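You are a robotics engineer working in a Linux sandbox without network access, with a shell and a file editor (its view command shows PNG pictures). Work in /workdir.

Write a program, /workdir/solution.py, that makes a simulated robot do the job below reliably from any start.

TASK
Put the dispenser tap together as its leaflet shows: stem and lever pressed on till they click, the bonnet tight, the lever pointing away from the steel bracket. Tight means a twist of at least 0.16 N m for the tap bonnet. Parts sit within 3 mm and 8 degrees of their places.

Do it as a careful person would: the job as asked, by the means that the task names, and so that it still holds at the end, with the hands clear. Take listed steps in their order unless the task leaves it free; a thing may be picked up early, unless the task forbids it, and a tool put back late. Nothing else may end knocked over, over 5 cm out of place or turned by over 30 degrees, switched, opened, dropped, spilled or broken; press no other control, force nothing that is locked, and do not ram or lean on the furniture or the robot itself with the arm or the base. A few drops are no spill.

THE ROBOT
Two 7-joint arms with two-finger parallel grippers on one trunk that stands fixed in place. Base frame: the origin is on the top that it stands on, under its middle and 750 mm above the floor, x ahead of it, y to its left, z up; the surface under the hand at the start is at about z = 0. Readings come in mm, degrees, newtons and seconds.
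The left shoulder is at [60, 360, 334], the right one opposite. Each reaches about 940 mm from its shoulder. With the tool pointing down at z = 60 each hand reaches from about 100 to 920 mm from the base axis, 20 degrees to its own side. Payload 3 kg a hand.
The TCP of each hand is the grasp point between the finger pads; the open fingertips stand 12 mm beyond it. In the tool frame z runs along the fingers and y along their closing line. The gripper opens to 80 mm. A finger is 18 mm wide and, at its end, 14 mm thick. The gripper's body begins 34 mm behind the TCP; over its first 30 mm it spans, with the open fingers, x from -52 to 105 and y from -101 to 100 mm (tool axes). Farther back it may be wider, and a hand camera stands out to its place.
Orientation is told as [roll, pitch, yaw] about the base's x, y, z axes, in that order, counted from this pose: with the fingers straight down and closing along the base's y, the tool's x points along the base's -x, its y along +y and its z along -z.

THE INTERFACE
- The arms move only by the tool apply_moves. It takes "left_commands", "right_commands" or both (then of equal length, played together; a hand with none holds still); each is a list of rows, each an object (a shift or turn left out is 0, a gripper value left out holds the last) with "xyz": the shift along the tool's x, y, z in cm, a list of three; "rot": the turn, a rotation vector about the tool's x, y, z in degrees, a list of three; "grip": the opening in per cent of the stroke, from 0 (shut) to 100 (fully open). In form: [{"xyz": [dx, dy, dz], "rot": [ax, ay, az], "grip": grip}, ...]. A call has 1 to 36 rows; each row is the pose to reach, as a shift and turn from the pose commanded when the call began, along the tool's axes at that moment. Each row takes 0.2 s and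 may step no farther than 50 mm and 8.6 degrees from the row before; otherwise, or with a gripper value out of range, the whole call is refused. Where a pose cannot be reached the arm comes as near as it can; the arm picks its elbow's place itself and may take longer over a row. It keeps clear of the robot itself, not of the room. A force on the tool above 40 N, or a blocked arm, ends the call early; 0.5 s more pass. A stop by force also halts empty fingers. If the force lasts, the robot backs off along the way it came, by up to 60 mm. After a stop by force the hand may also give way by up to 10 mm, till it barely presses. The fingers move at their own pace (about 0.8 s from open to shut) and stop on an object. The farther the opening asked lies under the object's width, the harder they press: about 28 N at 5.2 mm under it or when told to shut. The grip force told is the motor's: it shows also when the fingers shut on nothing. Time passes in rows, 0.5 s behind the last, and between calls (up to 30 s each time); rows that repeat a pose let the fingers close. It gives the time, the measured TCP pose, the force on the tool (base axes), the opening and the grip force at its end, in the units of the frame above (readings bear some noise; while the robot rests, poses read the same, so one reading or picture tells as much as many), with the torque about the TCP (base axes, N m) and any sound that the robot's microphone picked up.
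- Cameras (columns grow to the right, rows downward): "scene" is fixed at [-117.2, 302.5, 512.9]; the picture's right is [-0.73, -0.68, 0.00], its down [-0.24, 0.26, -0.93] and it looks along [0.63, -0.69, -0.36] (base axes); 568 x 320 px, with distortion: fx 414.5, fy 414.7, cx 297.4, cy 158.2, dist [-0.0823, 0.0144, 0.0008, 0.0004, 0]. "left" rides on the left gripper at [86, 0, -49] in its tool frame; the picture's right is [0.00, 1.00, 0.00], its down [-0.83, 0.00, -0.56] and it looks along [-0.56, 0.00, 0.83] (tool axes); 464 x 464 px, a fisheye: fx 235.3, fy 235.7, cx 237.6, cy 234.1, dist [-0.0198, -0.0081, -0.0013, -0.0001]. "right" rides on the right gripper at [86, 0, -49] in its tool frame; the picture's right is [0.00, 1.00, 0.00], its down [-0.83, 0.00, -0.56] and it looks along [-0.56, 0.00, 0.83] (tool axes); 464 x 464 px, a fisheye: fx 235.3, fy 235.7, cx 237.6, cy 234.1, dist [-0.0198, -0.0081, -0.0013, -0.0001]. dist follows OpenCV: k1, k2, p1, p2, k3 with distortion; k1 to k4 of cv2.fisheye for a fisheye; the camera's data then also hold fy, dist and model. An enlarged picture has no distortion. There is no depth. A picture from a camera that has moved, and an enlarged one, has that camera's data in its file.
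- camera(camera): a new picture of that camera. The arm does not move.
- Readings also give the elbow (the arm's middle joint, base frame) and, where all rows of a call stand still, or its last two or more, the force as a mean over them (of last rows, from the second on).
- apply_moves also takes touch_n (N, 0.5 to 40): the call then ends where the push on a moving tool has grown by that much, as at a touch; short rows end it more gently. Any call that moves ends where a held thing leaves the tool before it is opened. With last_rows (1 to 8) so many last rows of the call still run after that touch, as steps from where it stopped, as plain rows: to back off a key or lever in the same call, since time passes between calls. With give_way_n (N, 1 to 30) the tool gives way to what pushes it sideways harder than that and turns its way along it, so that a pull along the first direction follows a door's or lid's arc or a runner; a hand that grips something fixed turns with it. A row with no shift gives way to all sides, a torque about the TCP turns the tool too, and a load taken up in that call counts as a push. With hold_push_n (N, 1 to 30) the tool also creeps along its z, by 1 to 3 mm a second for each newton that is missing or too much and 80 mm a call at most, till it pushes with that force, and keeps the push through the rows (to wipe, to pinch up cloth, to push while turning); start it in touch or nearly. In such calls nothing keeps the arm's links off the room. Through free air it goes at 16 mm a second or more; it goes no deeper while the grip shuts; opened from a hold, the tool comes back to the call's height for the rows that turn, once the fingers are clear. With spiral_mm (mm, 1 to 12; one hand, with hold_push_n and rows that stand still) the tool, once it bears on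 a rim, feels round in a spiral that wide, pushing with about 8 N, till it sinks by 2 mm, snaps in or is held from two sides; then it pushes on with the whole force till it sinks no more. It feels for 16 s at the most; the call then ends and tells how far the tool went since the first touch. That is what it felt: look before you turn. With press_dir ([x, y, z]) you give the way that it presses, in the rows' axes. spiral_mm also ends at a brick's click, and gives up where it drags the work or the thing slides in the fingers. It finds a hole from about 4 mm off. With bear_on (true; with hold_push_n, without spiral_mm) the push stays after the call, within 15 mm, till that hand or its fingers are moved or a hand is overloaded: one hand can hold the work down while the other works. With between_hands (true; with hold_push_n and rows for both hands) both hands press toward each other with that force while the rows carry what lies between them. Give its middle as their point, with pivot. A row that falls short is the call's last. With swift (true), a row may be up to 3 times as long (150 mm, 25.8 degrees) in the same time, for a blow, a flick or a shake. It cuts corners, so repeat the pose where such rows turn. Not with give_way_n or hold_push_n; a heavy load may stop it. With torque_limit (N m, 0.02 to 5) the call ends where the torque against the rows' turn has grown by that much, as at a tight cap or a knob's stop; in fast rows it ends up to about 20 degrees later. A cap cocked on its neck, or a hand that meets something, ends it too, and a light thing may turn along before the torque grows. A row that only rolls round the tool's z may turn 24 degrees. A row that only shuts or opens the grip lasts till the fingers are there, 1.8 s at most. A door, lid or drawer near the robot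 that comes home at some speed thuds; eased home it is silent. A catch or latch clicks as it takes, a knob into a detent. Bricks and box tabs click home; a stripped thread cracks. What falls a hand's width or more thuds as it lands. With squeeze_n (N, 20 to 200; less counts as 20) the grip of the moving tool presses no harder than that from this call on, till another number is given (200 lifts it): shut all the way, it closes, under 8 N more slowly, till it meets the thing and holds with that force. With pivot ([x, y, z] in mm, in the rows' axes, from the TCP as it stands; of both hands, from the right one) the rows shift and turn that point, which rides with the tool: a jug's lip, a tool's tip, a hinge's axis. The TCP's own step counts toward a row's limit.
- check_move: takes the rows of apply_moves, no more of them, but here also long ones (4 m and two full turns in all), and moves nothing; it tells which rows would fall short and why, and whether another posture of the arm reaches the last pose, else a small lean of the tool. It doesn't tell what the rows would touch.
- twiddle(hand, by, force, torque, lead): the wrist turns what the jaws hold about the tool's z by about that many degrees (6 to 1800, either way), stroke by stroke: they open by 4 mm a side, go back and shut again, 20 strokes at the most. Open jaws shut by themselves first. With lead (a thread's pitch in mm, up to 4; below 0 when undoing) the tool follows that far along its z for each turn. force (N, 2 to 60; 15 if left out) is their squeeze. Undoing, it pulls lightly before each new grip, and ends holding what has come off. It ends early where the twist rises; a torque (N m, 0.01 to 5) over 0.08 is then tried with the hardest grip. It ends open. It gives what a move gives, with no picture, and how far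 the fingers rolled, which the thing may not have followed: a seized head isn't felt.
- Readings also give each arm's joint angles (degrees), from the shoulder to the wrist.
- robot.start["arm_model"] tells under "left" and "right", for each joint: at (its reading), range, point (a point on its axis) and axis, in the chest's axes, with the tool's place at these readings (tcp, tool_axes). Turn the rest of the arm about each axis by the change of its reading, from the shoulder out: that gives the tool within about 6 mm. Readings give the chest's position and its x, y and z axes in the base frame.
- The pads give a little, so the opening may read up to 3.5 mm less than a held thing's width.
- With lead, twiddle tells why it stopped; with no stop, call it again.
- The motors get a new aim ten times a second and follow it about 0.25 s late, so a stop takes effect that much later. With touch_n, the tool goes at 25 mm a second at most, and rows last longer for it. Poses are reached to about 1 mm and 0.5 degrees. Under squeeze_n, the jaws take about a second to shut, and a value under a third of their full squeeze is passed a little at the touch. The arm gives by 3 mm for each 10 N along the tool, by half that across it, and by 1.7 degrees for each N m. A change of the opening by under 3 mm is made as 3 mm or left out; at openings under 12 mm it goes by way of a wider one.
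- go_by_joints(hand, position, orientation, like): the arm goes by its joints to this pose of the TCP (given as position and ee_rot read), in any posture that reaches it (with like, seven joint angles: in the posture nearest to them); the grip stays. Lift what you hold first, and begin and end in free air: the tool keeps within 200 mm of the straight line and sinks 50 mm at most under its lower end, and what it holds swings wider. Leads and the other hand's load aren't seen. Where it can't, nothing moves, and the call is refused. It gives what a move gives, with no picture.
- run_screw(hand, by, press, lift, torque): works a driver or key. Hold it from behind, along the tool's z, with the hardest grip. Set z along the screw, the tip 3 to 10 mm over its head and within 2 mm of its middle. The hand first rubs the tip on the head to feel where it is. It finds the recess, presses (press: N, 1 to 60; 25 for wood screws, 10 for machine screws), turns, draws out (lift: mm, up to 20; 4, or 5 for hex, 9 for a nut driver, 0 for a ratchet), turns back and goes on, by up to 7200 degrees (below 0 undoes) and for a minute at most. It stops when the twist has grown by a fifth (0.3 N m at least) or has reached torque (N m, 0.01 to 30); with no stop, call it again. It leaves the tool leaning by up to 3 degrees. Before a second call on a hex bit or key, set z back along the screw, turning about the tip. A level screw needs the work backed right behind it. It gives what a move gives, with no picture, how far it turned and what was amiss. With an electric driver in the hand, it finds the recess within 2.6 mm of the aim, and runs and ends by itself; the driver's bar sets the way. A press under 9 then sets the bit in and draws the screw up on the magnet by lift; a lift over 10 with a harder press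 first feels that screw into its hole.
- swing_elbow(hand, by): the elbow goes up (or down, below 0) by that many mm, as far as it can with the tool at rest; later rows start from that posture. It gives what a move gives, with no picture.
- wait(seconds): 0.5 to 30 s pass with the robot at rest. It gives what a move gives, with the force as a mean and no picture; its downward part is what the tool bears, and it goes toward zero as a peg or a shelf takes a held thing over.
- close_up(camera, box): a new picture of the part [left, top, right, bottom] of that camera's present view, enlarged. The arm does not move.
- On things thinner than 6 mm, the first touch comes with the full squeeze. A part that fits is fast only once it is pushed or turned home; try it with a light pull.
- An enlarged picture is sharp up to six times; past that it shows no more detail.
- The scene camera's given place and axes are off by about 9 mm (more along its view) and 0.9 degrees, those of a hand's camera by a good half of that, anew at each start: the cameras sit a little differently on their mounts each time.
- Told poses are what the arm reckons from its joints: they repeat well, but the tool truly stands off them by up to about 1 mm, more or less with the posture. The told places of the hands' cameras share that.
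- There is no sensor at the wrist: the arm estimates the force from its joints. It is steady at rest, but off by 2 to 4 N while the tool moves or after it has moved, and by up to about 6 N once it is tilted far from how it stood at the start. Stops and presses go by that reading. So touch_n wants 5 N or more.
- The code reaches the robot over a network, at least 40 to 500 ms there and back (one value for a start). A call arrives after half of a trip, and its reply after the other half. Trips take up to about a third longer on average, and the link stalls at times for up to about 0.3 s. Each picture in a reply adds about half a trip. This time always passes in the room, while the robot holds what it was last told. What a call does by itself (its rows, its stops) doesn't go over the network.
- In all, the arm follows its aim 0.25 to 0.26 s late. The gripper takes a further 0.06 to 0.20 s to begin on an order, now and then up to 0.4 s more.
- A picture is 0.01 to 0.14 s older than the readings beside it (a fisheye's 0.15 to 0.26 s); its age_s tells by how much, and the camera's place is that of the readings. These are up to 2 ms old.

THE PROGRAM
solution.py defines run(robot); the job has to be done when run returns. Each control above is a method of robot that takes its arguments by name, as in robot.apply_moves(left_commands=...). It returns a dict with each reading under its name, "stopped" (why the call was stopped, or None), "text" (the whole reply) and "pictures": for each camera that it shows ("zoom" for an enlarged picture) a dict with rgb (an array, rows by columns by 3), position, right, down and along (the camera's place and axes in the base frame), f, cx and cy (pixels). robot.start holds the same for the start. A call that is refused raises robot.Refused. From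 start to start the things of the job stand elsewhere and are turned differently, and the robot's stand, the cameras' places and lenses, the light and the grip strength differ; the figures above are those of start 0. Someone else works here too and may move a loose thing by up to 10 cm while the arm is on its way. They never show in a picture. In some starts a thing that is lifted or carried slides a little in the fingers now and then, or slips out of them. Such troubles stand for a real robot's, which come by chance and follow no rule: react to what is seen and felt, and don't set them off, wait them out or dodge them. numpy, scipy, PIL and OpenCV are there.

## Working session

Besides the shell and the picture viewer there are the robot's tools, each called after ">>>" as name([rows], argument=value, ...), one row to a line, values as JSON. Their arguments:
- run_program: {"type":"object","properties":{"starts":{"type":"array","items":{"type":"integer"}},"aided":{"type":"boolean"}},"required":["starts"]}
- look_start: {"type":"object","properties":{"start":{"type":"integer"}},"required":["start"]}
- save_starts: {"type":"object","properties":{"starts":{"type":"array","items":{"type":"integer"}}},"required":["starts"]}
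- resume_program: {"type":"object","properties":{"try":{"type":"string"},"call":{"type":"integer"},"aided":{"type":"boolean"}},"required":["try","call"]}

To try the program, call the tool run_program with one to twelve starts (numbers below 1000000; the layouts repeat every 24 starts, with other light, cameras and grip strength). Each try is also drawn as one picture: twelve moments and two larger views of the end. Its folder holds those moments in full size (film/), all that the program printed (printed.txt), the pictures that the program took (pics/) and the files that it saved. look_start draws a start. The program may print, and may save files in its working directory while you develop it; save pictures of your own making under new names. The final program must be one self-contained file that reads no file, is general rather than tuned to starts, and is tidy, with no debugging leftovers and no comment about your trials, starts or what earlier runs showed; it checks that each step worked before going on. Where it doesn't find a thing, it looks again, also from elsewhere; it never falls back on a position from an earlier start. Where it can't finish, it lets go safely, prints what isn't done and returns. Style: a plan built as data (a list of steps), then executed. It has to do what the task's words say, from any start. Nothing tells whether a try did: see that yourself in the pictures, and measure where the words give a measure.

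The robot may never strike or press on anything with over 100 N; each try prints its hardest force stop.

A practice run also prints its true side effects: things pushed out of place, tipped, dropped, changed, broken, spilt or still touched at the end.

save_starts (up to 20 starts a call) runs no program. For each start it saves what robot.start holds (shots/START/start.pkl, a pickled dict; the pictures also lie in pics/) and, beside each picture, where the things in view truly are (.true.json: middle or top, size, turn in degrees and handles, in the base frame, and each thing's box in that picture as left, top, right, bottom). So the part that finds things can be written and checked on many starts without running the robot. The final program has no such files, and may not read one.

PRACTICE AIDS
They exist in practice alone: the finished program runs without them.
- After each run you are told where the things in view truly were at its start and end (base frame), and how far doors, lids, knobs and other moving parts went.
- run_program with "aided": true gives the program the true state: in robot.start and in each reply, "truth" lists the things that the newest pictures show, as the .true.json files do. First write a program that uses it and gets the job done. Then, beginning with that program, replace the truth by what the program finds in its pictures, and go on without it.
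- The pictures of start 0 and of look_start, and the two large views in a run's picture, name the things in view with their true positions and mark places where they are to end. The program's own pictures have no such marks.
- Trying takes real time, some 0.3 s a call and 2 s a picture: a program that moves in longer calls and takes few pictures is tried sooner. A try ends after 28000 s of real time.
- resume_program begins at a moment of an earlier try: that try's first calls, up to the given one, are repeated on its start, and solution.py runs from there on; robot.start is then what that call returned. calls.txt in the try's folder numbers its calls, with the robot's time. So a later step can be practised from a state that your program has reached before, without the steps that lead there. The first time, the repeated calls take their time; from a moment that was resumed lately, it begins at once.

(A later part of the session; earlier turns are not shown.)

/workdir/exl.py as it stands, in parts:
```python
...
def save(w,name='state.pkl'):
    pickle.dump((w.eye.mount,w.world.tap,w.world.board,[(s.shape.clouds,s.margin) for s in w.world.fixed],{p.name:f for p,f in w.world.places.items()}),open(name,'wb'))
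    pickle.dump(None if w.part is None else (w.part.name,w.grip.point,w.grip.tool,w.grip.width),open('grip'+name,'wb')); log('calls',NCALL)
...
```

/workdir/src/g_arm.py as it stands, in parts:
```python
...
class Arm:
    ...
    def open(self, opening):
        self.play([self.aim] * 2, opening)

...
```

```bash
cd /workdir && cat src/k_hand.py src/l_job.py
```

```text
# ---------------------------------------------------------------- looking, picking and placing

LEFT_PARKING = (500, 250, 400)
# Anything may lie on the table, so the hand travels above this.
CLUTTER = Solid([box((-400, 1400), (-1400, 900), (-200, 28))])
# Where to try for a hole that was missed: along the camera's line of sight, and across it.
HOPS = ((0, 0), (1.5, 0), (-1.5, 0), (3, 0), (-3, 0), (0.8, 1.4), (-0.8, -1.4), (0.8, -1.4), (-0.8, 1.4))
TOUCH, PRESS_HELD, PRESS_ON_TOP = 4.5, 24, 28
THREAD_PITCH, STROKE, TIGHT = 1.5, 120, 0.16


class Worker:
    """The right arm with its camera, its picture of the table and what it holds."""

    def __init__(self, robot):
        self.robot, self.arm, self.world = robot, Arm(robot), World()
        self.eye = Eye(robot, self.arm)
        self.part, self.grip, self.reach, self.tap_sightings = None, None, None, 0
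        self.spoilt, self.clicked, self.stations = [], set(), itertools.cycle(STATIONS)

    # -- getting about

    def planner(self, part):
        return Planner(self.world, part, self.arm.joints, self.spoilt)

    def held(self):
        """The pose of the part in the hand."""
        return self.arm.tool @ inverse(self.grip.tool)

    def check_hold(self):
        if self.part is None:
            return
        low, high = self.grip.width - 4.5, self.grip.width + 2.5
        if self.arm.squeeze < 1 or not (0 if self.grip.rough else low) < self.arm.opening < (80 if self.grip.rough else high) \
                or self.arm.opening < 3:
            part, self.part = self.part, None
            raise Failed(f"the {part.name} is not in the fingers")

    def rise(self):
        """Takes the hand back up the way that it came down."""
        if self.reach is not None:
            left = HOVER - self.reach.height_of(self.arm.tool)
            if left > 3:
                self.arm.move(nudged(self.arm.tool, self.reach.way * left), 6)
            self.reach = None

    def travel(self, joints, opening=None):
        """Takes the arm to a posture by a way that is clear."""
        self.rise()
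        if opening is not None:
            self.arm.open(opening)
        load = np.zeros((0, 3)) if self.part is None else carry(inverse(self.grip.tool), self.part.skin)
        for goal in route(self.world.solids() + [CLUTTER], self.arm.joints, joints, self.arm.opening, load):
            start = self.arm.joints
            for posture in np.linspace(start, goal, int(abs(goal - start).max() / 45) + 2)[1:]:
                self.arm.take_posture(posture)
                self.check_hold()
                if self.arm.stopped:
                    raise Failed("the arm met something on its way")

    def come_over(self, reach):
        if reach is None:
            raise Failed("the hand has no room to work there")
        self.travel(reach.joints, reach.opening if self.part is None else None)
        self.reach = reach

    def let_go(self):
        self.arm.open(self.reach.opening)
        self.part = None
        self.rise()

    def park_left_hand(self):
        reply = self.robot.wait(seconds=0.5)
        way = tool_axes(*reply["left_ee_rot"])[2] * (LEFT_PARKING[2] - reply["left_position"][2]) / 10
        self.robot.apply_moves(left_commands=[{"xyz": (way * share).tolist()} for share in np.linspace(0.125, 1, 8)])
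        reply = self.robot.go_by_joints(hand="left", position=list(LEFT_PARKING), orientation=[0, 0, 0])
        if np.linalg.norm(np.subtract(reply["left_position"], LEFT_PARKING)) > 30:
            raise Failed("the left hand did not get there")

    # -- looking

    def stand_at(self, station):
        found = postures(aimed(*station))
        found = found[(abs(found[:, 0]) < 90) & (abs(found[:, 2]) < 90)]
        joints = found[abs(link_frames(found)[:, 3, 1, 3] - SHOULDER[1] - 20).argmin()]
        self.travel(joints) if self.world.fixed else self.arm.take_posture(joints)

    def pictures_from(self, station):
        self.stand_at(station)
        return self.eye.wide(), [self.eye.patch(middle, TILE_HALF) for middle in TILES]

    def pads_view(self):
        side = self.arm.opening / 2 + 10
        return self.eye.close(carry(self.arm.tool, box((-9, 9), (-side, side), (-6, 12))), 6)

    def first_survey(self):
        """Finds the tap and, with its help, the true seat of the camera; then all else."""
        pads, pictures = [], []
        for opening in (30, 80):
            self.arm.open(opening)
            pads.append(self.pads_view())
        for station in next(self.stations):
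            pictures.append(self.pictures_from(station))
            pads.append(self.pads_view())
        views = pads + [view for wide, tiles in pictures for view in [wide, *tiles]]
        if self.eye.place_by_pads(pads) < 0.35:
            raise Failed("the fingers do not show as they should")
        for view in views:
            view.set_mount(self.eye.mount)
        stations = [Station(*p) for p in pictures]
        tap, tap_views = find_tap(stations, self.world.read_room(stations))
        self.eye.mount, self.world.tap = calibrate(self.eye.mount, tap, tap_views, pads)
        for view in views:
            view.set_mount(self.eye.mount)
        self.world.read([Station(*p) for p in pictures])

    def seek(self, part):
        """Surveys the table anew, from one set of standpoints after another, till the part's place is known."""
        for stations in STATIONS:
            if part not in self.world.places:
                self.rise()
                self.arm.open(80)
                self.world.read([Station(*self.pictures_from(station)) for station in stations])
        if part not in self.world.places:
            raise Failed(f"the {part.name} is not to be seen")

    def view_of(self, points, border, but):
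        view = self.eye.close(points, border)
        view.blockers += self.world.blockers(but)
        return view

    def look_closely(self, part):
        """Corrects a lying part's pose by a close picture, unless it is hidden; forgets the pose if it is not there."""
        frame = self.world.places.pop(part)
        middle, points = carry(frame, part.middle), carry(frame, part.skin)
        view = self.view_of(points, 14, part)
        if view.shows(points).mean() > 0.4:
            guesses = [pivoted(frame, middle, turn(by * Z)) for by in (0, -8, 8, -16, 16)]
            guesses = [frame] + search(part.shape, [view], guesses, grid(8, 1), 1, 2)
            found, support = or_leaning(part, [view], *max((fit_part(part, [view], g, 2, 0.3) for g in guesses), key=last))
            if support < part.sure - 0.15:
                raise Failed(f"the {part.name} is not where it was")
            frame = part.unspun(found, frame)
        self.world.places[part] = frame

    def look_at_held(self, lifted=True):
        """Measures how the part sits in the fingers; gives how far that is from what was thought, and the picture."""
        part, tool, before = self.part, self.arm.tool, self.held()
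        points = carry(before, part.skin)
        if np.linalg.norm(before[:2, 3] - self.world.tap[:2, 3]) < 15 and before[2, 3] < part.brink + 12:
            points = np.vstack([points, carry(self.world.tap, lathe((14, 55), (14, RIM)))])
        view = self.view_of(points, 10, part)
        frame, support = fit_held(part, view, before, self.grip, lifted)
        frame = frame if support > part.sure - 0.25 else before
        self.grip = self.grip.like(inverse(frame) @ tool)
        view.blockers = [view.blockers[0], (part.shape, frame)]
        return abs(difference(before, frame) / (1, 1, 1, 2, 2, 2)).max(), view

    def tap_in(self, view):
        """The tap's pose as this close picture has it; the mean of all such becomes the pose to go by."""
        world = self.world
        view.blockers += [(part.shape, frame) for part, frame in world.parts()]
        frame, support = fit(TAP, [view], world.tap, springs(0.6, 0.6, 0.15, 0.02, 0.02, 0.1), [2.5, 2, 1.3, 1, 0.7, 0.5])
        if support < 0.3:
            return world.tap
        self.tap_sightings += 1
        world.tap = shifted(world.tap, (frame - world.tap)[:3, 3] * (1, 1, 0) / (self.tap_sightings + 0.5))
        return frame

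    def look_in_tap(self, part):
        """The part's height in the tap, or None if it is not seen to sit straight there from two sides."""
        world, tap, views, planner = self.world, self.world.tap, [], self.planner(part)
        world.seated.pop(part, None)
        world.places.pop(part, None)
        planner.spoilt = []
        for _ in range(2):
            self.come_over(planner.from_above(max(part.brink, part.landing + part.top) + 4, 50)[1])
            planner.spoilt += [spun(self.reach.goal, by) for by in range(-60, 61, 15)]
            self.arm.move(self.reach.above(20))
            view = self.eye.close(carry(world.tap, lathe((16, 55), (16, 100), (16 if part.round else 42, 100))), 6)
            view.blockers.append((part.shape, world.in_tap(part.seat)))
            view.set_mount(inverse(view.tool) @ tap @ inverse(self.tap_in(view)) @ view.camera)
            view.blockers[1:2] = [(BORE, tap)]
            views.append(view)
            frame, support = fit_in_tap(part, views, tap)
            off = difference(part.unspun(spun(tap, 180), frame), frame)
            if support > part.sure - 0.15 and max(abs(off[:2])) < 2.5 and off[2] < part.landing + 2 and max(abs(off[3:])) < 6:
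                world.seated[part] = off[2]
                return off[2]
        if support > part.sure - 0.1:
            world.places[part] = frame
        return None

    # -- handling the parts

    def pick_up(self, part):
        """Comes down on the part, following it by close pictures, grips it and lifts it."""
        arm, world = self.arm, self.world
        self.seek(part)
        plan = self.planner(part).best_pick(world.places[part])[1]
        if plan is None:
            del world.places[part]
            raise Failed(f"the hand has no room round the {part.name}")
        planned, grip, reach = plan
        world.places[part], goal = planned, reach.goal
        self.come_over(reach)
        for height in (HOVER, 22):
            arm.move(reach.above(height))
            self.look_closely(part)
            middle, change = carry(planned, part.middle), difference(planned, world.places[part])
            shift = carry(world.places[part], part.middle) - middle
            if np.linalg.norm(shift) > 4 or np.linalg.norm(change[3:]) > 9:
                return
            reach.goal = shifted(pivoted(goal, middle, turn(Z * change[5])), shift)
        frame = world.places.pop(part)
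        self.spoilt.append(reach.goal)
        if not arm.approach(reach.goal) and reach.height_of(arm.tool) > 2.5:
            raise Failed(f"a finger met something beside the {part.name}")
        arm.open(0 if part.soft is None else grip.width - part.soft)
        frame = pivoted(frame, carry(frame, grip.point), swing((frame @ grip.tool)[:3, 1], arm.tool[:3, 1]))
        self.part, self.grip = part, grip.like(inverse(frame) @ arm.tool)
        try:
            self.check_hold()
        except Failed:
            arm.open(reach.opening)
            raise
        self.spoilt.pop()
        self.look_at_held(lifted=False)
        self.rise()
        self.check_hold()

    def lay_down(self, frame, reach):
        """Sets the held part down in that pose."""
        self.come_over(reach)
        self.look_at_held()
        self.arm.move(reach.above(22))
        lowest = carry(reach.goal @ inverse(self.grip.tool), self.part.skin)[:, 2].min()
        self.arm.approach(shifted(reach.goal, Z * max(0.5 - lowest, -1)))
        self.check_hold()
        self.world.places[self.part] = self.part.lying(frame[:3, :3], carry(self.held(), self.part.middle) * (1, 1, 0))
        self.let_go()

    def bring(self, part):
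        """Brings the part over the tap in a grip that lets it go in, laying it down to grip it anew where need be."""
        for _ in range(12):
            if self.part is None:
                self.pick_up(part)
                continue
            planner = self.planner(part)
            cost, reach = planner.fitting(self.grip)
            other_cost, other = NOTHING if cost < FAIR + REGRIP else planner.setting_down(self.grip)
            if other_cost < cost:
                self.lay_down(*other)
                continue
            self.come_over(reach)
            if self.look_at_held()[0] < 2:
                return
        raise Failed(f"no good grip on the {part.name} came about")

    def feel_in(self, part):
        """Lowers the held part into the tap, trying round about if it comes down beside its hole."""
        arm, world = self.arm, self.world

        def tool_for(height, place):
            return part.unspun(pose(place + height * Z, world.in_tap(0)[:3, :3]), self.held()) @ self.grip.tool

        lift = np.clip((self.reach.goal @ inverse(self.grip.tool))[2, 3] - part.landing, 0, part.fall)
        for along, across in HOPS:
            arm.move(tool_for(part.brink + 14, world.tap[:3, 3]), 6)
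            arm.move(tool_for(part.brink + 9, world.tap[:3, 3]))
            self.check_hold()
            moved, view = self.look_at_held()
            if moved > 4:
                raise Failed(f"the {part.name} has slid in the fingers")
            sight = unit((self.held()[:3, 3] - view.eye) * (1, 1, 0))
            place = self.tap_in(view)[:3, 3] * (1, 1, 0) + along * sight + across * np.cross(Z, sight)
            arm.approach(tool_for(part.brink + 1.5, place), (0.6, 1))
            arm.sink(self.held()[2, 3] - part.landing - lift, TOUCH, 1.5)
            self.check_hold()
            if self.held()[2, 3] < part.entered:
                return
            arm.move(shifted(arm.tool, Z * (part.brink + 5 - self.held()[2, 3])), 4)
        raise Failed(f"the {part.name} does not go in")

    def press(self, part, force, depth):
        """Pushes down till the part clicks, and a little more; gives the push that was reached."""
        clicks = self.arm.clicks
        push = self.arm.sink(depth, force, 0.8)
        if self.arm.clicks > clicks:
            self.clicked.add(part)
            self.arm.move(shifted(self.arm.aim, -0.5 * Z))
        self.arm.relax()
        return push

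    def put_in(self, part):
        if self.part is None and part not in self.world.places and self.look_in_tap(part) is not None:
            return
        self.bring(part)
        clicks = self.arm.clicks
        self.feel_in(part)
        if self.arm.clicks > clicks:
            self.clicked.add(part)
        elif part.clicks:
            self.press(part, PRESS_HELD, 6)
        else:
            self.arm.relax()
        self.let_go()
        if self.look_in_tap(part) is None:
            raise Failed(f"the {part.name} does not sit in the tap")

    def press_home(self, part):
        """Presses on top of the part with a fingertip, if it has not clicked in the grip."""
        if part in self.clicked:
            return
        if part not in self.world.seated:
            self.put_in(part)
            return self.press_home(part)
        top = part.landing + part.top
        reach = self.planner(part).from_above(top, 0, 7.5)[1]
        self.come_over(reach)
        self.arm.open(0)
        self.arm.approach(reach.above(4))
        push = self.press(part, PRESS_ON_TOP, 9)
        height = self.look_in_tap(part)
        if height is None or part not in self.clicked and (push < PRESS_ON_TOP or height > part.seat + 1):
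            raise Failed(f"the {part.name} did not click")

    def roll(self, degrees, lead, **options):
        """Rolls the hand about its axis, following a thread of that pitch; gives how far it got."""
        start = self.arm.tool
        goal = spun(shifted(self.arm.aim, -Z * lead * degrees / 360), degrees)
        self.arm.move(goal, turn_step=12 if lead else 20, **options)
        return -difference(start, self.arm.tool)[5]

    def twist(self):
        """Turns on in small steps; gives the mean twist that the fingers bear."""
        twists = []
        for _ in range(8):
            self.roll(3, 0)
            twists.append(self.arm.torque[2])
        return np.mean(twists[2:])

    def screw_down(self, part):
        """Turns the part, stroke by stroke, till the fingers slip on it at a twist that counts as tight."""
        arm, world = self.arm, self.world
        if part not in world.seated:
            self.put_in(part)
        height = world.seated[part]
        self.come_over(self.planner(part).turning(height + 3, 46, STROKE)[1])
        start = self.reach.goal
        arm.move(self.reach.above(20))
        if not arm.approach(start):
            raise Failed(f"a finger met something beside the {part.name}")
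        for _ in range(16):
            arm.open(0)
            if abs(arm.opening - 35.5) > 2.5:
                arm.open(self.reach.opening)
                raise Failed(f"the {part.name} is not in the fingers")
            began, turned, twist = arm.tool[:3, 3], 0, 0
            while turned < STROKE - 30 and twist < TIGHT + 0.02:
                turned += max(self.roll(STROKE - 20 - turned, THREAD_PITCH, torque_limit=0.2), 5)
                if arm.stopped or height < part.seat + 0.5:
                    twist, turned = self.twist(), turned + 24
            height = max(height - turned * THREAD_PITCH / 360, part.seat)
            start = pose((*(began + arm.tool[:3, 3])[:2] / 2, height + 15), start[:3, :3])
            arm.open(self.reach.opening)
            if twist > TIGHT + 0.02:
                height = self.look_in_tap(part)
                if height is None or height > part.seat + 1.5:
                    raise Failed(f"the {part.name} is stiff but not down")
                return
            arm.move(start, turn_step=20)
        self.look_in_tap(part)
        raise Failed(f"the {part.name} does not get tight")

    def withdraw(self):
        """Lays down what is still held and takes the hand up and away."""
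        if self.part is not None:
            plan = self.planner(self.part).setting_down(self.grip)[1]
            if plan is None:
                raise Failed(f"there is no place for the {self.part.name}")
            self.lay_down(*plan)
        self.stand_at(STATIONS[0][0])


# ---------------------------------------------------------------- the job

PLAN = (
    ("move the left hand out of the way", Worker.park_left_hand),
    ("find the tap and its parts", Worker.first_survey),
    ("put the seal cup into the body", Worker.put_in, CUP),
    ("put the stem into the seal cup", Worker.put_in, STEM),
    ("press the stem till it clicks", Worker.press_home, STEM),
    ("put the spring over the stem", Worker.put_in, SPRING),
    ("put the bonnet on the body", Worker.put_in, BONNET),
    ("screw the bonnet tight", Worker.screw_down, BONNET),
    ("put the lever on the stem, pointing away from the bracket", Worker.put_in, LEVER),
    ("press the lever till it clicks", Worker.press_home, LEVER),
)
LAST_STEP = ("take the hand away", Worker.withdraw)
ATTEMPTS = 7


def carry_out(worker, aim, action, *things):
    """Tries a step till it works or the attempts are spent; tells which."""
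    for _ in range(ATTEMPTS):
        try:
            action(worker, *things)
            return True
        except (Failed, worker.robot.Refused) as trouble:
            print(f"While trying to {aim}: {trouble}")
    return False


def run(robot):
    worker = Worker(robot)
    left = list(itertools.dropwhile(lambda step: carry_out(worker, *step), PLAN))
    if not carry_out(worker, *LAST_STEP):
        left.append(LAST_STEP)
    print("Not done: " + "; ".join(step[0] for step in left) if left else "The tap is assembled.")
```

View /workdir/start0/pics/000_scene.png

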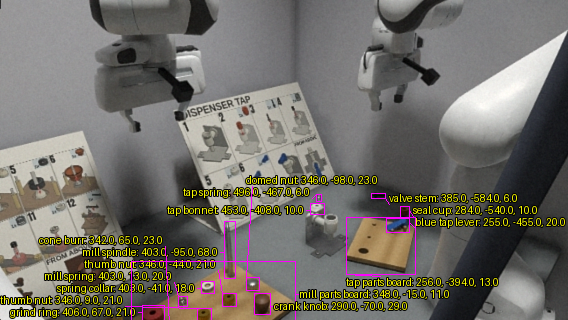

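```bash
cd /workdir && cat lg.sh lf.sh; echo; cat dev.py t5.py t7.py; ./lf.sh 024 0 "STEP put the seal" 30 | cut -c1-260
```

```text
#!/bin/bash
# lg.sh RUN START [pattern-from] [lines] : log without plain moves
f=/workdir/runs/$(printf %03d $1)_start$2/log.txt
if [ -n "$3" ]; then sed -n "/$3/,\$p" $f; else cat $f; fi | grep -v "^#" | sed 's/  */ /g' | cut -c1-${5:-170} | head -${4:-200}
#!/bin/bash
# lf.sh RUN START pattern-from lines : full log
sed -n "/$3/,\$p" /workdir/runs/$(printf %03d $1)_start$2/log.txt | sed 's/  */ /g' | cut -c1-${5:-170} | head -$4

import sys,glob,pickle,json
for _f in sorted(glob.glob('/workdir/src/[a-z]_*.py')): exec(compile(open(_f).read(),_f,'exec'))
from PIL import Image
from geo import sheet, truth
np.set_printoptions(suppress=True,linewidth=170,precision=2)
def camT(p): return pose(p['position'],Rotation.from_matrix(np.stack([p['right'],p['down'],p['along']],1)).as_matrix())
def draw(view,edges,frame,col=(0,255,0),im=None,s=1):
    if im is None:
        im=view.rgb.astype(np.float32); im=(255*np.clip(im/np.percentile(im,99.5),0,1)**0.7).astype(np.uint8)
        im=cv2.resize(im,None,fx=s,fy=s,interpolation=cv2.INTER_CUBIC)
    P=edges.seen(view,frame)[0]
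    for u in view.project(carry(frame,P)):
        u=(u+0.5)*s-0.5
        cv2.circle(im,(int(round(u[0]*16)),int(round(u[1]*16))),10,col,-1,cv2.LINE_AA,4)
    return im
NOM=pose([86,0,-49],Rotation.from_matrix([[0,-0.82645,-0.563],[1,0,0],[0,-0.563,0.82645]]).as_matrix())
def loadrun(r):
    o=pickle.load(open(r+'/out.pkl','rb')); x=np.load(r+'/calib.npy')
    dl=np.mean([p['position']-p['tcp'][0]-p['tcp'][1]@[86,0,-49] for p in o],0)
    V={}
    for p in o:
        v=View(p,shifted(camT(p),-dl)@pose(x[3:6],turn(x[:3]))); v.pic=p
        V[p['tag']+('F' if 'model' in p else '')]=v
    return V
def loadsurvey(r,mount=None):
    o,tr=pickle.load(open(r+'/out.pkl','rb')); V={}
    for p in o: V.setdefault(p['tag'],[]).append(View(p,p['tool'],p['op'],MOUNT if mount is None else mount))
    return V
_LF=[(637,-391,-89),(607,-359,-80),(568,-400,-83),(624,-409,-86),(599,-202,-88),(607,-305,-90),(617,-472,-98),(608,-225,-100),(645,-400,-89),(635,-456,-92),(581,-241,-82),(623,-368,-85),(636,-307,-91),(596,-290,-94),(610,-320,-90),(629,-257,-88),(616,-295,-87),(621,-243,-89),(601,-229,-88),(567,-390,-91),(604,-220,-100),(594,-285,-84),(577,-336,-86),(542,-268,-86)]
TN={'seal cup':'seal cup','stem':'valve stem','spring':'tap spring','bonnet':'tap bonnet','lever':'blue tap lever'}
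def tr(i):
    i%=24; T=truth(i); o={k:np.array(T[v]['centre']) for k,v in TN.items()}
    b={6:(387,-628,-82),11:(248,-503,-65)}.get(i) or (*T['tap parts board']['centre'][:2],T['tap parts board']['yaw'])
    m=T['mill parts board']['centre'] if 'mill parts board' in T else np.array(T['mill spindle']['centre'])+(-55,80,0); o['tap']=np.array([m[0]-9.4,m[1]-300,0]); o['wall']=m[1]-635; o['board']=np.array(b); o['leaflet']=np.array(_LF[i])
    return o
SUR=sorted(glob.glob('/workdir/runs/01[23]_start*'),key=lambda r:int(r.split('start')[1]))
def stations(i,mount=None):
    V=loadsurvey(SUR[i],pickle.load(open('/workdir/v/mounts.pkl','rb'))[i] if mount is None else mount)
    return [Station(V[f'wide{k}'][0],V[f'tile{k}']) for k in range(3)],V
def crop(v,model,f,p,h=45,s=3):
    u=v.project(p); im=draw(v,model,f,s=s); u=(u*s).astype(int); im=np.pad(im,((400,400),(400,400),(0,0)))
    return im[u[1]+400-s*h:u[1]+400+s*h,u[0]+400-s*h:u[0]+400+s*h]
def loadworld(i):
    W=pickle.load(open(f'/workdir/v/world{i}.pkl','rb')); w=World(); w.tap,w.board=W[:2]; w.fixed=[Solid(c,margin={3:1.5,4:3}.get(m,m) if W[2][2][1]==4 else m) for c,m in W[2] if len(c)!=len(TAP_BULK)]
    w.places={p:W[3][p.name] for p in PARTS if p.name in W[3]}; return w
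def pitch_of(g): return round(float(np.degrees(np.arctan2(g.tool[2,0],-g.tool[2,2]))))
def topdraw(w,tools=(),s=0.8,title=''):
    im=np.full((int(480*s),int(480*s),3),235,np.uint8); ty=w.tap[1,3]
    px=lambda P: np.c_[(ty+120-P[:,1])*s,(580-P[:,0])*s].astype(np.int32)
    def poly(c,col,fill=True):
        h=cv2.convexHull(px(c)); cv2.fillConvexPoly(im,h,col,cv2.LINE_AA) if fill else cv2.polylines(im,[h],True,col,1,cv2.LINE_AA)
    for so in w.fixed[1:]+[Solid(TAP_BULK,w.tap)]:
        for c in so.shape.clouds: g=int(200-min(c[:,2].max(),100)); poly(c,(g,g,g))
    for p,col in zip(PARTS,((230,90,20),(0,0,0),(0,160,0),(255,255,120),(30,80,230))):
        if p in w.places:
            for c in p.bulk: poly(carry(w.places[p],c),col)
    for T,op in tools:
        for c in PALM: poly(carry(T,c),(255,0,0),False)
        for sd in (1,-1): poly(carry(T,(FINGER[0]+Y*op/2)*(1,sd,1)),(255,0,255),False)
    cv2.putText(im,str(title),(3,16),0,0.6,(200,0,0),2); return im
from dev import *
import time
for i in map(int,sys.argv[1:]):
    w=loadworld(i); near=np.array([0,-20,0,140,0,40,0.]); o=[]
    for p in PARTS:
        t=time.time(); s=''
        for k in range(3):
            P=Planner(w,p,near,[]); c,r=P.best_pick(w.places[p])
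            if r is None: s+='NONE'; break
            same,g,re=r; near=re.joints; s+='%.0f p%d l%d w%d/%d '%(c,pitch_of(g),angle(re.goal[:3,2],-Z),g.width,re.opening)
            a,b=P.fitting(g),P.setting_down(g) if P.fitting(g)[0]>FAIR+REGRIP else NOTHING
            nxt=a[1] if a[0]<=b[0] else b[1][1]
            try: t1=time.time(); s+='r%d/%d '%(len(route(P.solids,re.joints,nxt.joints,g.width,carry(inverse(g.tool),p.skin))),time.time()-t1)
            except Failed: s+='ROUTE '
            near=nxt.joints
            if a[0]<=b[0]: break
            w.places[p]=b[1][0]; s+='> '
        o.append('%s %s %ds'%(p.name[:4],s,time.time()-t))
        w.places[p]=w.in_tap(p.seat)
    print(i,' | '.join(o),flush=True)
from dev import *
import time,collections
ims=[]
for a in sys.argv[1:]:
    i,k=map(int,a.split(':')); w=loadworld(i); p=PARTS[k]
    for q in PARTS[:k]: w.places[q]=w.in_tap(q.seat)
    t=time.time()
    P=Planner(w,p,np.array([0,-20,0,140,0,40,0.]),[]); c,r=P.pick(w.places[p],lambda g:(0,None))
    f=w.places[p]; print(i,p.name,carry(f,p.middle),'low %.1f'%carry(f,p.skin)[:,2].min(),'tilt %.0f az %.0f yaw %.0f'%(angle(f[:3,2],Z),yaw_of(f[:3,2]),yaw_of(f[:3,0])),'wall %.0f'%w.fixed[1].high[1],c,r and (pitch_of(r[1]),r[1].width),round(time.time()-t))
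    ims.append(topdraw(w,[(r[2].goal,r[2].opening)] if r else [],title=a,s=1.2))
sheet(ims,'v/m1.png',3,gain=False)sed: can't read /workdir/runs/020_start0/log.txt: No such file or directory
```

```bash
cd /workdir && ./lf.sh 24 0 "STEP put the seal" 32 220
```

```text
STEP put the seal cup into the body call 34 cpu 13
PICK seal cup cost 8 point [ 0. 0. 15.] w 19.8 pitch 15 lean 15 goal [ 283.1 -537.6 21.7] open 29.8 q [ 24. 16. -40. 157. 141. -4. 100.] 28s
#35 t40 ap 2 [ 468.5 -384.9 303. ] F [-4. -1.4 0.1] -0.15 op 29.8 0 
#36 t42 go [ 405.4 -328.5 257.7] [25,0,-39,136,33,95,10] F [-3.1 0.3 0.9] -0.2 op 29.8 0 dev 9 
#37 t44 go [ 374.9 -285. 239.7] [36,-14,-60,162,65,81,25] F [ 0.2 -1.7 2.1] -0.02 op 29.8 0 dev 1 
#38 t46 go [ 437. -441.1 114.7] [34,2,-54,159,103,39,62] F [-1.7 0.3 0.1] -0.06 op 29.8 0 dev 4 
#39 t47 go [ 283.3 -537.3 66.4] [24,16,-40,157,139,-4,102] F [0.1 0.6 0.3] 0.02 op 29.8 0 dev 2 
#40 t48 ap 2 [ 283.4 -537.3 66.4] F [0. 0.7 0.4] 0.02 op 29.8 0 
 o0 look seal cup mid [ 284.2 -539.4 10. ] tilt 0.0 az -86 yaw 113.5 sup 0.98 TRUE [284.0, -540.0, 10.0] tilt 0
#42 t50 ap 4 [ 283.3 -537.5 43.9] F [-1.5 -0.6 0.4] 0.12 op 29.8 0 
 o1 look seal cup mid [ 284.1 -539.4 10.1] tilt 0.0 az -68 yaw 103.8 sup 0.98 TRUE [284.0, -540.0, 10.0] tilt 0
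#44 t52 ap 5 tou=7 [ 284. -538. 33.1] F [-0.9 0.6 -0.3] 0.18 op 29.8 0 
#45 t53 ap 4 tou=7 [ 283.5 -537.2 25.8] F [-1.9 -0.2 -0.8] 0.14 op 29.8 0 
#46 t54 ap 3 tou=7 [ 283.9 -538.3 22.1] F [-3.1 0. -1.3] 0.16 op 29.8 0 
#47 t56 ap 2 [ 283.9 -538.3 21.9] [24,28,-38,155,143,5,103] F [-3.2 0. -1.4] 0.17 op 13.0 28 STOP stopped in row 2 : the held thing left the tool; the commanded pose is 
#48 t57 ap 2 [ 283.8 -538.3 21.9] F [-3.3 0. -1.3] 0.16 op 30.0 0 
FAILED the seal cup is not in the fingers
#49 t59 ap 9 [ 283.8 -538.1 66.6] F [-1.4 0. -0.3] 0.05 op 30.0 0 
#50 t61 ap 2 [ 283.8 -538.1 66.5] F [-1.3 0. -0.3] 0.02 op 60.0 0 
#51 t62 go [ 340.7 -315. 133.2] [53,0,-25,156,144,-20,91] F [-1.5 -0.5 -0.2] 0.04 op 60.0 0 dev 13 
#52 t64 ap 5 [ 340.5 -315.4 108.4] F [-1.3 1.4 -0.9] 0.08 op 60.0 0 
 tap [ 337.6 -314.4 0.3] by [ 0.2 -0.8 0. ] sight [-0.5 0.3 -0.8]
 o2 INTAP seal cup [ 2.7 -0.4 54.7] tilt 3.4 yaw 178.0 sup 0.51 TRUE [284.0, -540.0, 10.0] tilt 0
#54 t66 ap 6 [ 340.5 -315.4 133. ] F [-0.2 0.1 -1.2] 0.08 op 60.0 0 
#55 t67 ap 2 [ 340.5 -315.4 132.9] F [-0.2 0.2 -1.2] 0.08 op 60.0 0 
#56 t69 go [ 355.8 -317.6 155.4] [65,-8,-43,155,146,-21,53] F [-3.2 -1. -1.2] 0.1 op 60.0 0 dev 2 
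#57 t70 go [ 355.9 -316.4 156.8] [82,-16,-64,155,143,-22,21] F [-0.6 -0.9 -0.5] -0.04 op 60.0 0 dev 1 
#58 t72 go [ 339.2 -310.9 133.1] [96,-25,-83,155,141,-23,-13] F [0.5 0.1 1. ] 0.02 op 60.0 0 dev 3 
#59 t73 ap 5 [ 339.5 -311.5 108.5] F [0.3 0.8 0.8] 0.02 op 60.0 0 
 tap [ 337.4 -314.2 0.3] by [-0.1 -0. 0.1] sight [-0.3 -0.5 -0.8]
 o3 INTAP seal cup [ 0.1 -0. 49.4] tilt 0.2 yaw -179.9 sup 0.45 TRUE [284.0, -540.0, 10.0] tilt 0
#61 t76 ap 6 [ 339.2 -311.2 133.1] F [-1.5 -1.5 -1.1] -0.07 op 60.0 0 
```

```bash
cd /workdir && sed -i 's/w.places\[p\]=w.in_tap(p.seat)/w.places.pop(p); w.seated[p]=p.seat/' t5.py && sed -i 's/for q in PARTS\[:k\]: w.places\[q\]=w.in_tap(q.seat)/for q in PARTS[:k]: w.places.pop(q); w.seated[q]=q.seat/' t7.py && OMP_NUM_THREADS=1 python3 t7.py 7:1 18:1 22:1 10:4 14:4 13:3
```

```text
7 stem [ 338.41 -487.94    6.06] low -0.0 tilt 98 az -28 yaw 152 wall -541 inf None 1
18 stem [ 503.39 -493.94    6.09] low -0.0 tilt 98 az 12 yaw -168 wall -539 inf None 1
22 stem [ 438.03 -502.48    6.03] low -0.1 tilt 98 az -91 yaw 89 wall -638 inf None 1
10 lever [ 419.61 -441.38    5.92] low -0.0 tilt 22 az 78 yaw 78 wall -535 inf None 1
14 lever [ 447.54 -468.92    5.81] low -0.1 tilt 22 az 75 yaw 75 wall -541 inf None 1
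13 bonnet [ 438.19 -498.06   10.47] low 0.1 tilt 0 az 59 yaw 4 wall -540 inf None 1
```

View /workdir/v/m1.png

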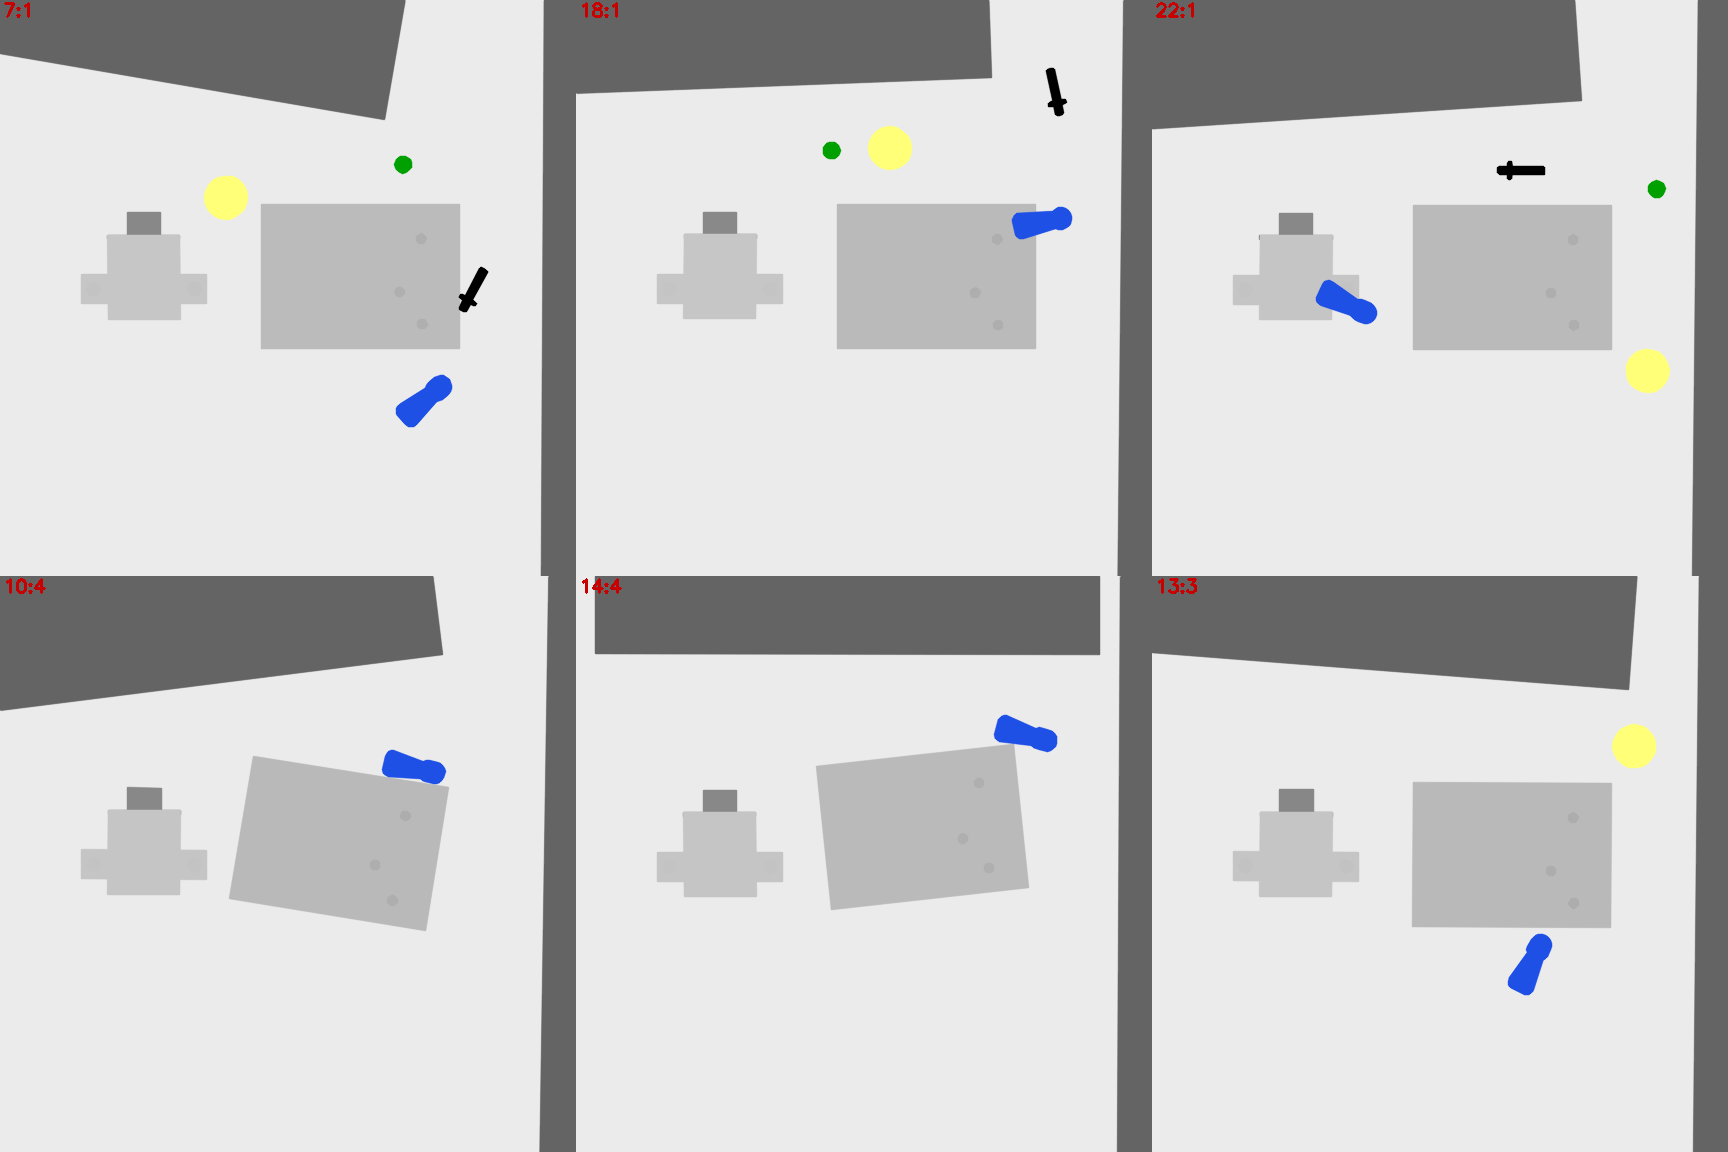

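```bash
cd /workdir && for r in runs/02[2-4]_*; do echo $r; grep -A16 "^PICK seal" $r/log.txt | grep -v " 0 $\|^ \|dev\|^--" | grep -v "op [0-9.]* 0 " | sed 's/  */ /g' | cut -c1-250 | head -6; done; ls runs/024_start0; grep -n "left the tool" -r runs/024_start0/*.txt | head -2 | cut -c1-600
```

```text
runs/022_start16
runs/023_start16
PICK seal cup cost 8 point [ 0. 0. 15.] w 19.8 pitch 15 lean 15 goal [ 275.5 -172.6 21.7] open 29.8 q [ 107. 25. -65. 152. -140. -14. 29.] 5s
#50 t63 ap 2 [ 276.4 -173.8 22.2] F [-0.1 0.2 -0.2] -0.01 op 16.4 6 
runs/024_start0
PICK seal cup cost 8 point [ 0. 0. 15.] w 19.8 pitch 15 lean 15 goal [ 283.1 -537.6 21.7] open 29.8 q [ 24. 16. -40. 157. 141. -4. 100.] 28s
#47 t56 ap 2 [ 283.9 -538.3 21.9] [24,28,-38,155,143,5,103] F [-3.2 0. -1.4] 0.17 op 13.0 28 STOP stopped in row 2 : the held thing left the tool; the commanded pose is 
FAILED the seal cup is not in the fingers
PICK seal cup cost 8 point [ 0. 0. 15.] w 19.8 pitch 30 lean 30 goal [ 284.6 -536.1 21.1] open 29.8 q [ 50. 44. -75. 153. -129. -16. 37.] 13s
#104 t128 ap 2 [ 285. -535.7 21.2] [38,42,-62,153,-122,-7,32] F [-3. 1.5 1. ] 0.24 op 13.4 21 STOP stopped in row 2 : the held thing left the tool; the commanded pose is 
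FAILED the seal cup is not in the fingers
runs/024_start1
PICK seal cup cost 9 point [ 0. 0. 15.] w 19.8 pitch 15 lean 15 goal [ 272.4 -273.6 21.7] open 29.8 q [ 94. 26. -65. 156. -148. -17. 67.] 23s
#49 t63 ap 2 [ 271.8 -272.9 21.4] F [-0.1 1.8 0.2] -0.01 op 16.2 6 
runs/024_start2
PICK seal cup cost 11 point [ 0. 0. 15.] w 19.8 pitch 45 lean 45 goal [ 401.5 -650.1 19.9] open 29.8 q [ -37. 17. 5. 150. -125. 37. -17.] 5s
#48 t62 ap 2 [ 402. -648.9 20.1] F [-1.2 1.6 -0.7] 0.19 op 16.2 6 
#50 t65 ap 9 [ 394.3 -618.8 52.2] F [ 0.8 0.2 -1.5] -0.09 op 16.2 6 
runs/024_start3
PICK seal cup cost 9 point [ 0. 0. 15.] w 19.8 pitch 30 lean 30 goal [ 237.5 -569. 21. ] open 29.8 q [ 42. 41. -78. 159. -122. -12. 25.] 7s
#49 t57 ap 2 [ 237.6 -570. 20.5] F [-0.9 1.6 -0.6] 0.25 op 16.2 6 head pan, tilt: [-48.9, 51.2]
runs/024_start4
PICK seal cup cost 7 point [ 0. 0. 15.] w 19.8 pitch 15 lean 15 goal [ 459.8 -385.2 21.7] open 29.8 q [ 78. 45. -73. 151. 94. 51. 56.] 9s
PICK seal cup cost 11 point [ 0. 0. 15.] w 19.8 pitch 30 lean 44 goal [ 339.2 -215.4 85.5] open 29.8 q [ 76. 7. -64. 151. 39. 68. 16.] 0s
#97 t128 ap 2 [ 340.1 -215.8 84.8] F [ 1. -0.5 -0.3] 0.13 op 27.4 37 
FAILED the seal cup is not in the fingers
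PICK seal cup cost 16 point [ 0. 0. 15.] w 19.8 pitch 15 lean 0 goal [ 342.4 -217.4 84.4] open 29.8 q [ -34. -35. 77. 167. 60. 39. -158.] 1s
#127 t170 ap 2 [ 341.5 -217.4 84.4] F [-0.6 -0.7 -0.4] 0.12 op 15.9 6 
runs/024_start5
PICK seal cup cost 8 point [ 0. 0. 15.] w 19.8 pitch 15 lean 15 goal [ 221.6 -234.5 21.7] open 29.8 q [-30. 27. 61. 156. 151. -21. -91.] 25s
#48 t60 ap 2 [ 223.6 -235. 20.9] F [1.7 1.1 3.1] 0.17 op 16.0 7 
#50 t63 ap 9 [ 223.4 -235.1 66.8] F [-1.3 1.5 0.3] -0.03 op 16.0 6 
calls.txt
film
film.png
log.txt
o000.jpg
o000.pkl
o001.jpg
o001.pkl
o002.jpg
o002.pkl
o003.jpg
o003.pkl
o004.jpg
o004.pkl
o005.jpg
o005.pkl
o006.jpg
o006.pkl
o007.jpg
o007.pkl
o008.jpg
o008.pkl
o009.jpg
o009.pkl
o010.jpg
o010.pkl
o011.jpg
o011.pkl
o012.jpg
o012.pkl
o013.jpg
o013.pkl
o014.jpg
o014.pkl
o015.jpg
o015.pkl
o016.jpg
o016.pkl
o017.jpg
o017.pkl
o018.jpg
o018.pkl
o019.jpg
o019.pkl
o020.jpg
o020.pkl
o021.jpg
o021.pkl
o022.jpg
o022.pkl
o023.jpg
o023.pkl
o024.jpg
o024.pkl
o025.jpg
o025.pkl
pics
printed.txt
solution.py
state0.pkl
state3.pkl
state34.pkl
state394.pkl
runs/024_start0/log.txt:31:#47 t56 ap 2  [ 283.9 -538.3   21.9] [24,28,-38,155,143,5,103] F [-3.2  0.  -1.4] 0.17 op 13.0 28  STOP stopped in row 2 : the held thing left the tool; the commanded pose is 
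runs/024_start0/log.txt:77:#104 t128 ap 2  [ 285.  -535.7   21.2] [38,42,-62,153,-122,-7,32] F [-3.   1.5  1. ] 0.24 op 13.4 21  STOP stopped in row 2 : the held thing left the tool; the commanded pose is 
```

```bash
cd /workdir && ./lg.sh 24 3 "STEP put the lever" 14 200; echo; ./lg.sh 24 4 "STEP put the stem" 14 200; echo; ./lg.sh 24 5 "STEP put the lever" 14 200; ./lf.sh 24 4 "PICK stem" 22 200 | tail -12
```

```text
STEP put the lever on the stem, pointing away from the bracket call 384 cpu 37
PICK lever cost 18 point [ 0. 0. 10.] w 17.9 pitch -15 lean 12 goal [ 344.7 -593.9 15.1] open 31.3 q [-129. -43. 114. 156. 94. 28. -18.] 1s
 o34 look lever mid [ 336.8 -575.2 11.6] tilt 4.7 az -83 yaw 118.6 sup 0.83 TRUE [337.0, -576.0, 11.0] tilt 4
 o35 look lever mid [ 336.8 -574.7 11.5] tilt 4.6 az -83 yaw 118.3 sup 0.87 TRUE [337.0, -576.0, 11.0] tilt 4
 o36 held lever mid [ 339. -572.3 11.6] tilt 3.7 az -83 yaw 109.6 sup 0.76 point [ 6.6 -0.3 6. ] moved [ 1.3 0.3 -0.6] [ -1.4 -1.1 -11.2] TRUE [339.0, -574.0, 11.0] tilt 3
FAILED the hand has no room to work there
FAILED the hand has no room to work there
FAILED the hand has no room to work there
FAILED the hand has no room to work there
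FAILED the hand has no room to work there
FAILED the hand has no room to work there
FAILED the hand has no room to work there
STEP take the hand away call 398 cpu 39
FAILED there is no place for the lever

STEP put the stem into the seal cup call 162 cpu 59
PICK stem cost 62 point [0. 0. 9.9] w 14.8 rough pitch 120 lean 22 goal [ 436.7 -320.8 14.4] open 36.7 q [ 53. 16. -40. 154. 106. 21. 48.] 18s
 o18 look stem mid [ 440.7 -308.1 6.1] tilt 98.2 az 85 yaw 84.9 sup 0.89 TRUE [441.0, -309.0, 6.0] tilt 98
 o19 look stem mid [ 440.5 -308.3 6.1] tilt 98.2 az 85 yaw 84.6 sup 0.90 TRUE [441.0, -309.0, 6.0] tilt 98
 o20 held stem mid [ 446.3 -310.8 6.1] tilt 98.0 az 45 yaw 46.4 sup 0.25 point [ 0.6 -0.4 8.4] moved [ 0.1 -0.2 0.1] [ 0.1 0.1 -0.2] TRUE [445.0, -308.0, 6.0] tilt 99
FAILED the hand has no room to work there
FAILED the hand has no room to work there
FAILED the hand has no room to work there
FAILED the hand has no room to work there
FAILED the hand has no room to work there
FAILED the hand has no room to work there
FAILED the hand has no room to work there
STEP take the hand away call 182 cpu 74
FAILED there is no place for the stem

STEP put the lever on the stem, pointing away from the bracket call 420 cpu 54
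PICK lever cost 14 point [ 0. 0. 10.] w 17.9 pitch 15 lean 37 goal [ 242.5 -476.2 17.4] open 52.3 q [-118. -49. 118. 152. -154. -22. 92.] 0s
 o33 look lever mid [ 254.2 -472.8 5.9] tilt 21.9 az 26 yaw 26.1 sup 0.86 TRUE [253.0, -473.0, 6.0] tilt 22
 o34 look lever mid [ 254.6 -472.5 6. ] tilt 21.7 az 26 yaw 26.0 sup 0.88 TRUE [253.0, -473.0, 6.0] tilt 22
 o35 held lever mid [ 253.7 -460.4 7. ] tilt 20.6 az 63 yaw 52.7 sup 0.76 point [-5.4 0. 1.2] moved [-5.7 0. -5. ] [-4.1 -1. 11.8] TRUE [253.0, -461.0, 6.0] tilt 21
FAILED the hand has no room to work there
FAILED the hand has no room to work there
FAILED the hand has no room to work there
FAILED the hand has no room to work there
FAILED the hand has no room to work there
FAILED the hand has no room to work there
FAILED the hand has no room to work there
STEP take the hand away call 436 cpu 57
FAILED there is no place for the lever
#172 t243 go [ 436.8 -320.7 59.3] [50,16,-37,153,105,20,49] F [-2.3 0.3 -0.1] 0.02 op 37.0 0 dev 3 
#173 t244 ap 2 [ 436.8 -320.8 59.2] F [-2.2 0.3 -0.1] 0.0 op 37.0 0 
 o18 look stem mid [ 440.7 -308.1 6.1] tilt 98.2 az 85 yaw 84.9 sup 0.89 TRUE [441.0, -309.0, 6.0] tilt 98
#175 t246 ap 4 [ 437.8 -319.6 36.4] F [-2. 0.8 1.4] 0.04 op 37.0 0 
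 o19 look stem mid [ 440.5 -308.3 6.1] tilt 98.2 az 85 yaw 84.6 sup 0.90 TRUE [441.0, -309.0, 6.0] tilt 98
#177 t248 ap 5 tou=7 [ 437.9 -319.7 25.3] F [-2.1 1.4 0.9] 0.1 op 37.0 0 
#178 t249 ap 4 tou=7 [ 438. -319.2 18.9] F [-2.1 0.9 1.1] 0.22 op 37.0 0 
#179 t250 ap 3 tou=7 [ 437.7 -320. 15.1] F [-1. 2.3 3.5] 0.04 op 37.0 0 
#180 t252 ap 2 [ 437.3 -320.4 15. ] [49,26,-35,150,116,27,39] F [-2.8 -0.3 1.5] 0.14 op 12.6 37 STOP stopped in row 2 : the force on the tool passed its limit at 40 N (the 
 o20 held stem mid [ 446.3 -310.8 6.1] tilt 98.0 az 45 yaw 46.4 sup 0.25 point [ 0.6 -0.4 8.4] moved [ 0.1 -0.2 0.1] [ 0.1 0.1 -0.2] TRUE [445.0, -308.0, 6.0] tilt 99
#182 t254 ap 9 [ 437.4 -320. 59.4] F [-2.2 0.2 -2.6] 0.1 op 12.6 37 
FAILED the hand has no room to work there
```

```bash
cd /workdir && cat ov.py | head -30; python3 - <<'E'
from PIL import Image
import numpy as np
fs=['runs/024_start3/o035.jpg','runs/024_start3/o036.jpg','runs/024_start4/o019.jpg','runs/024_start4/o020.jpg','runs/024_start5/o034.jpg','runs/024_start5/o035.jpg']
ims=[np.array(Image.open(f).resize((400,400))) for f in fs]
Image.fromarray(np.vstack([np.hstack(ims[0::2]),np.hstack(ims[1::2])])).save('v/m1.png')
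E
```

```text
import sys,glob,cv2,numpy as np
from geo import sheet
r=sorted(glob.glob('runs/%03d_start%s'%(int(sys.argv[1]),sys.argv[2])))[0]
fs=sorted(glob.glob(r+'/o*.jpg'))
if len(sys.argv)>3 and sys.argv[3]!='all':
    ids=[k for a in sys.argv[3].split(',') for k in (range(int(a.split('-')[0]),int(a.split('-')[1])+1) if '-' in a else [int(a)])]
    fs=[fs[k] for k in ids if k<len(fs)]
sc=float(sys.argv[4]) if len(sys.argv)>4 else 0.6
sheet([cv2.imread(f)[...,::-1] for f in fs],'v/m1.png',min(len(fs),int(1900/464/sc)),scale=sc,gain=False)
```

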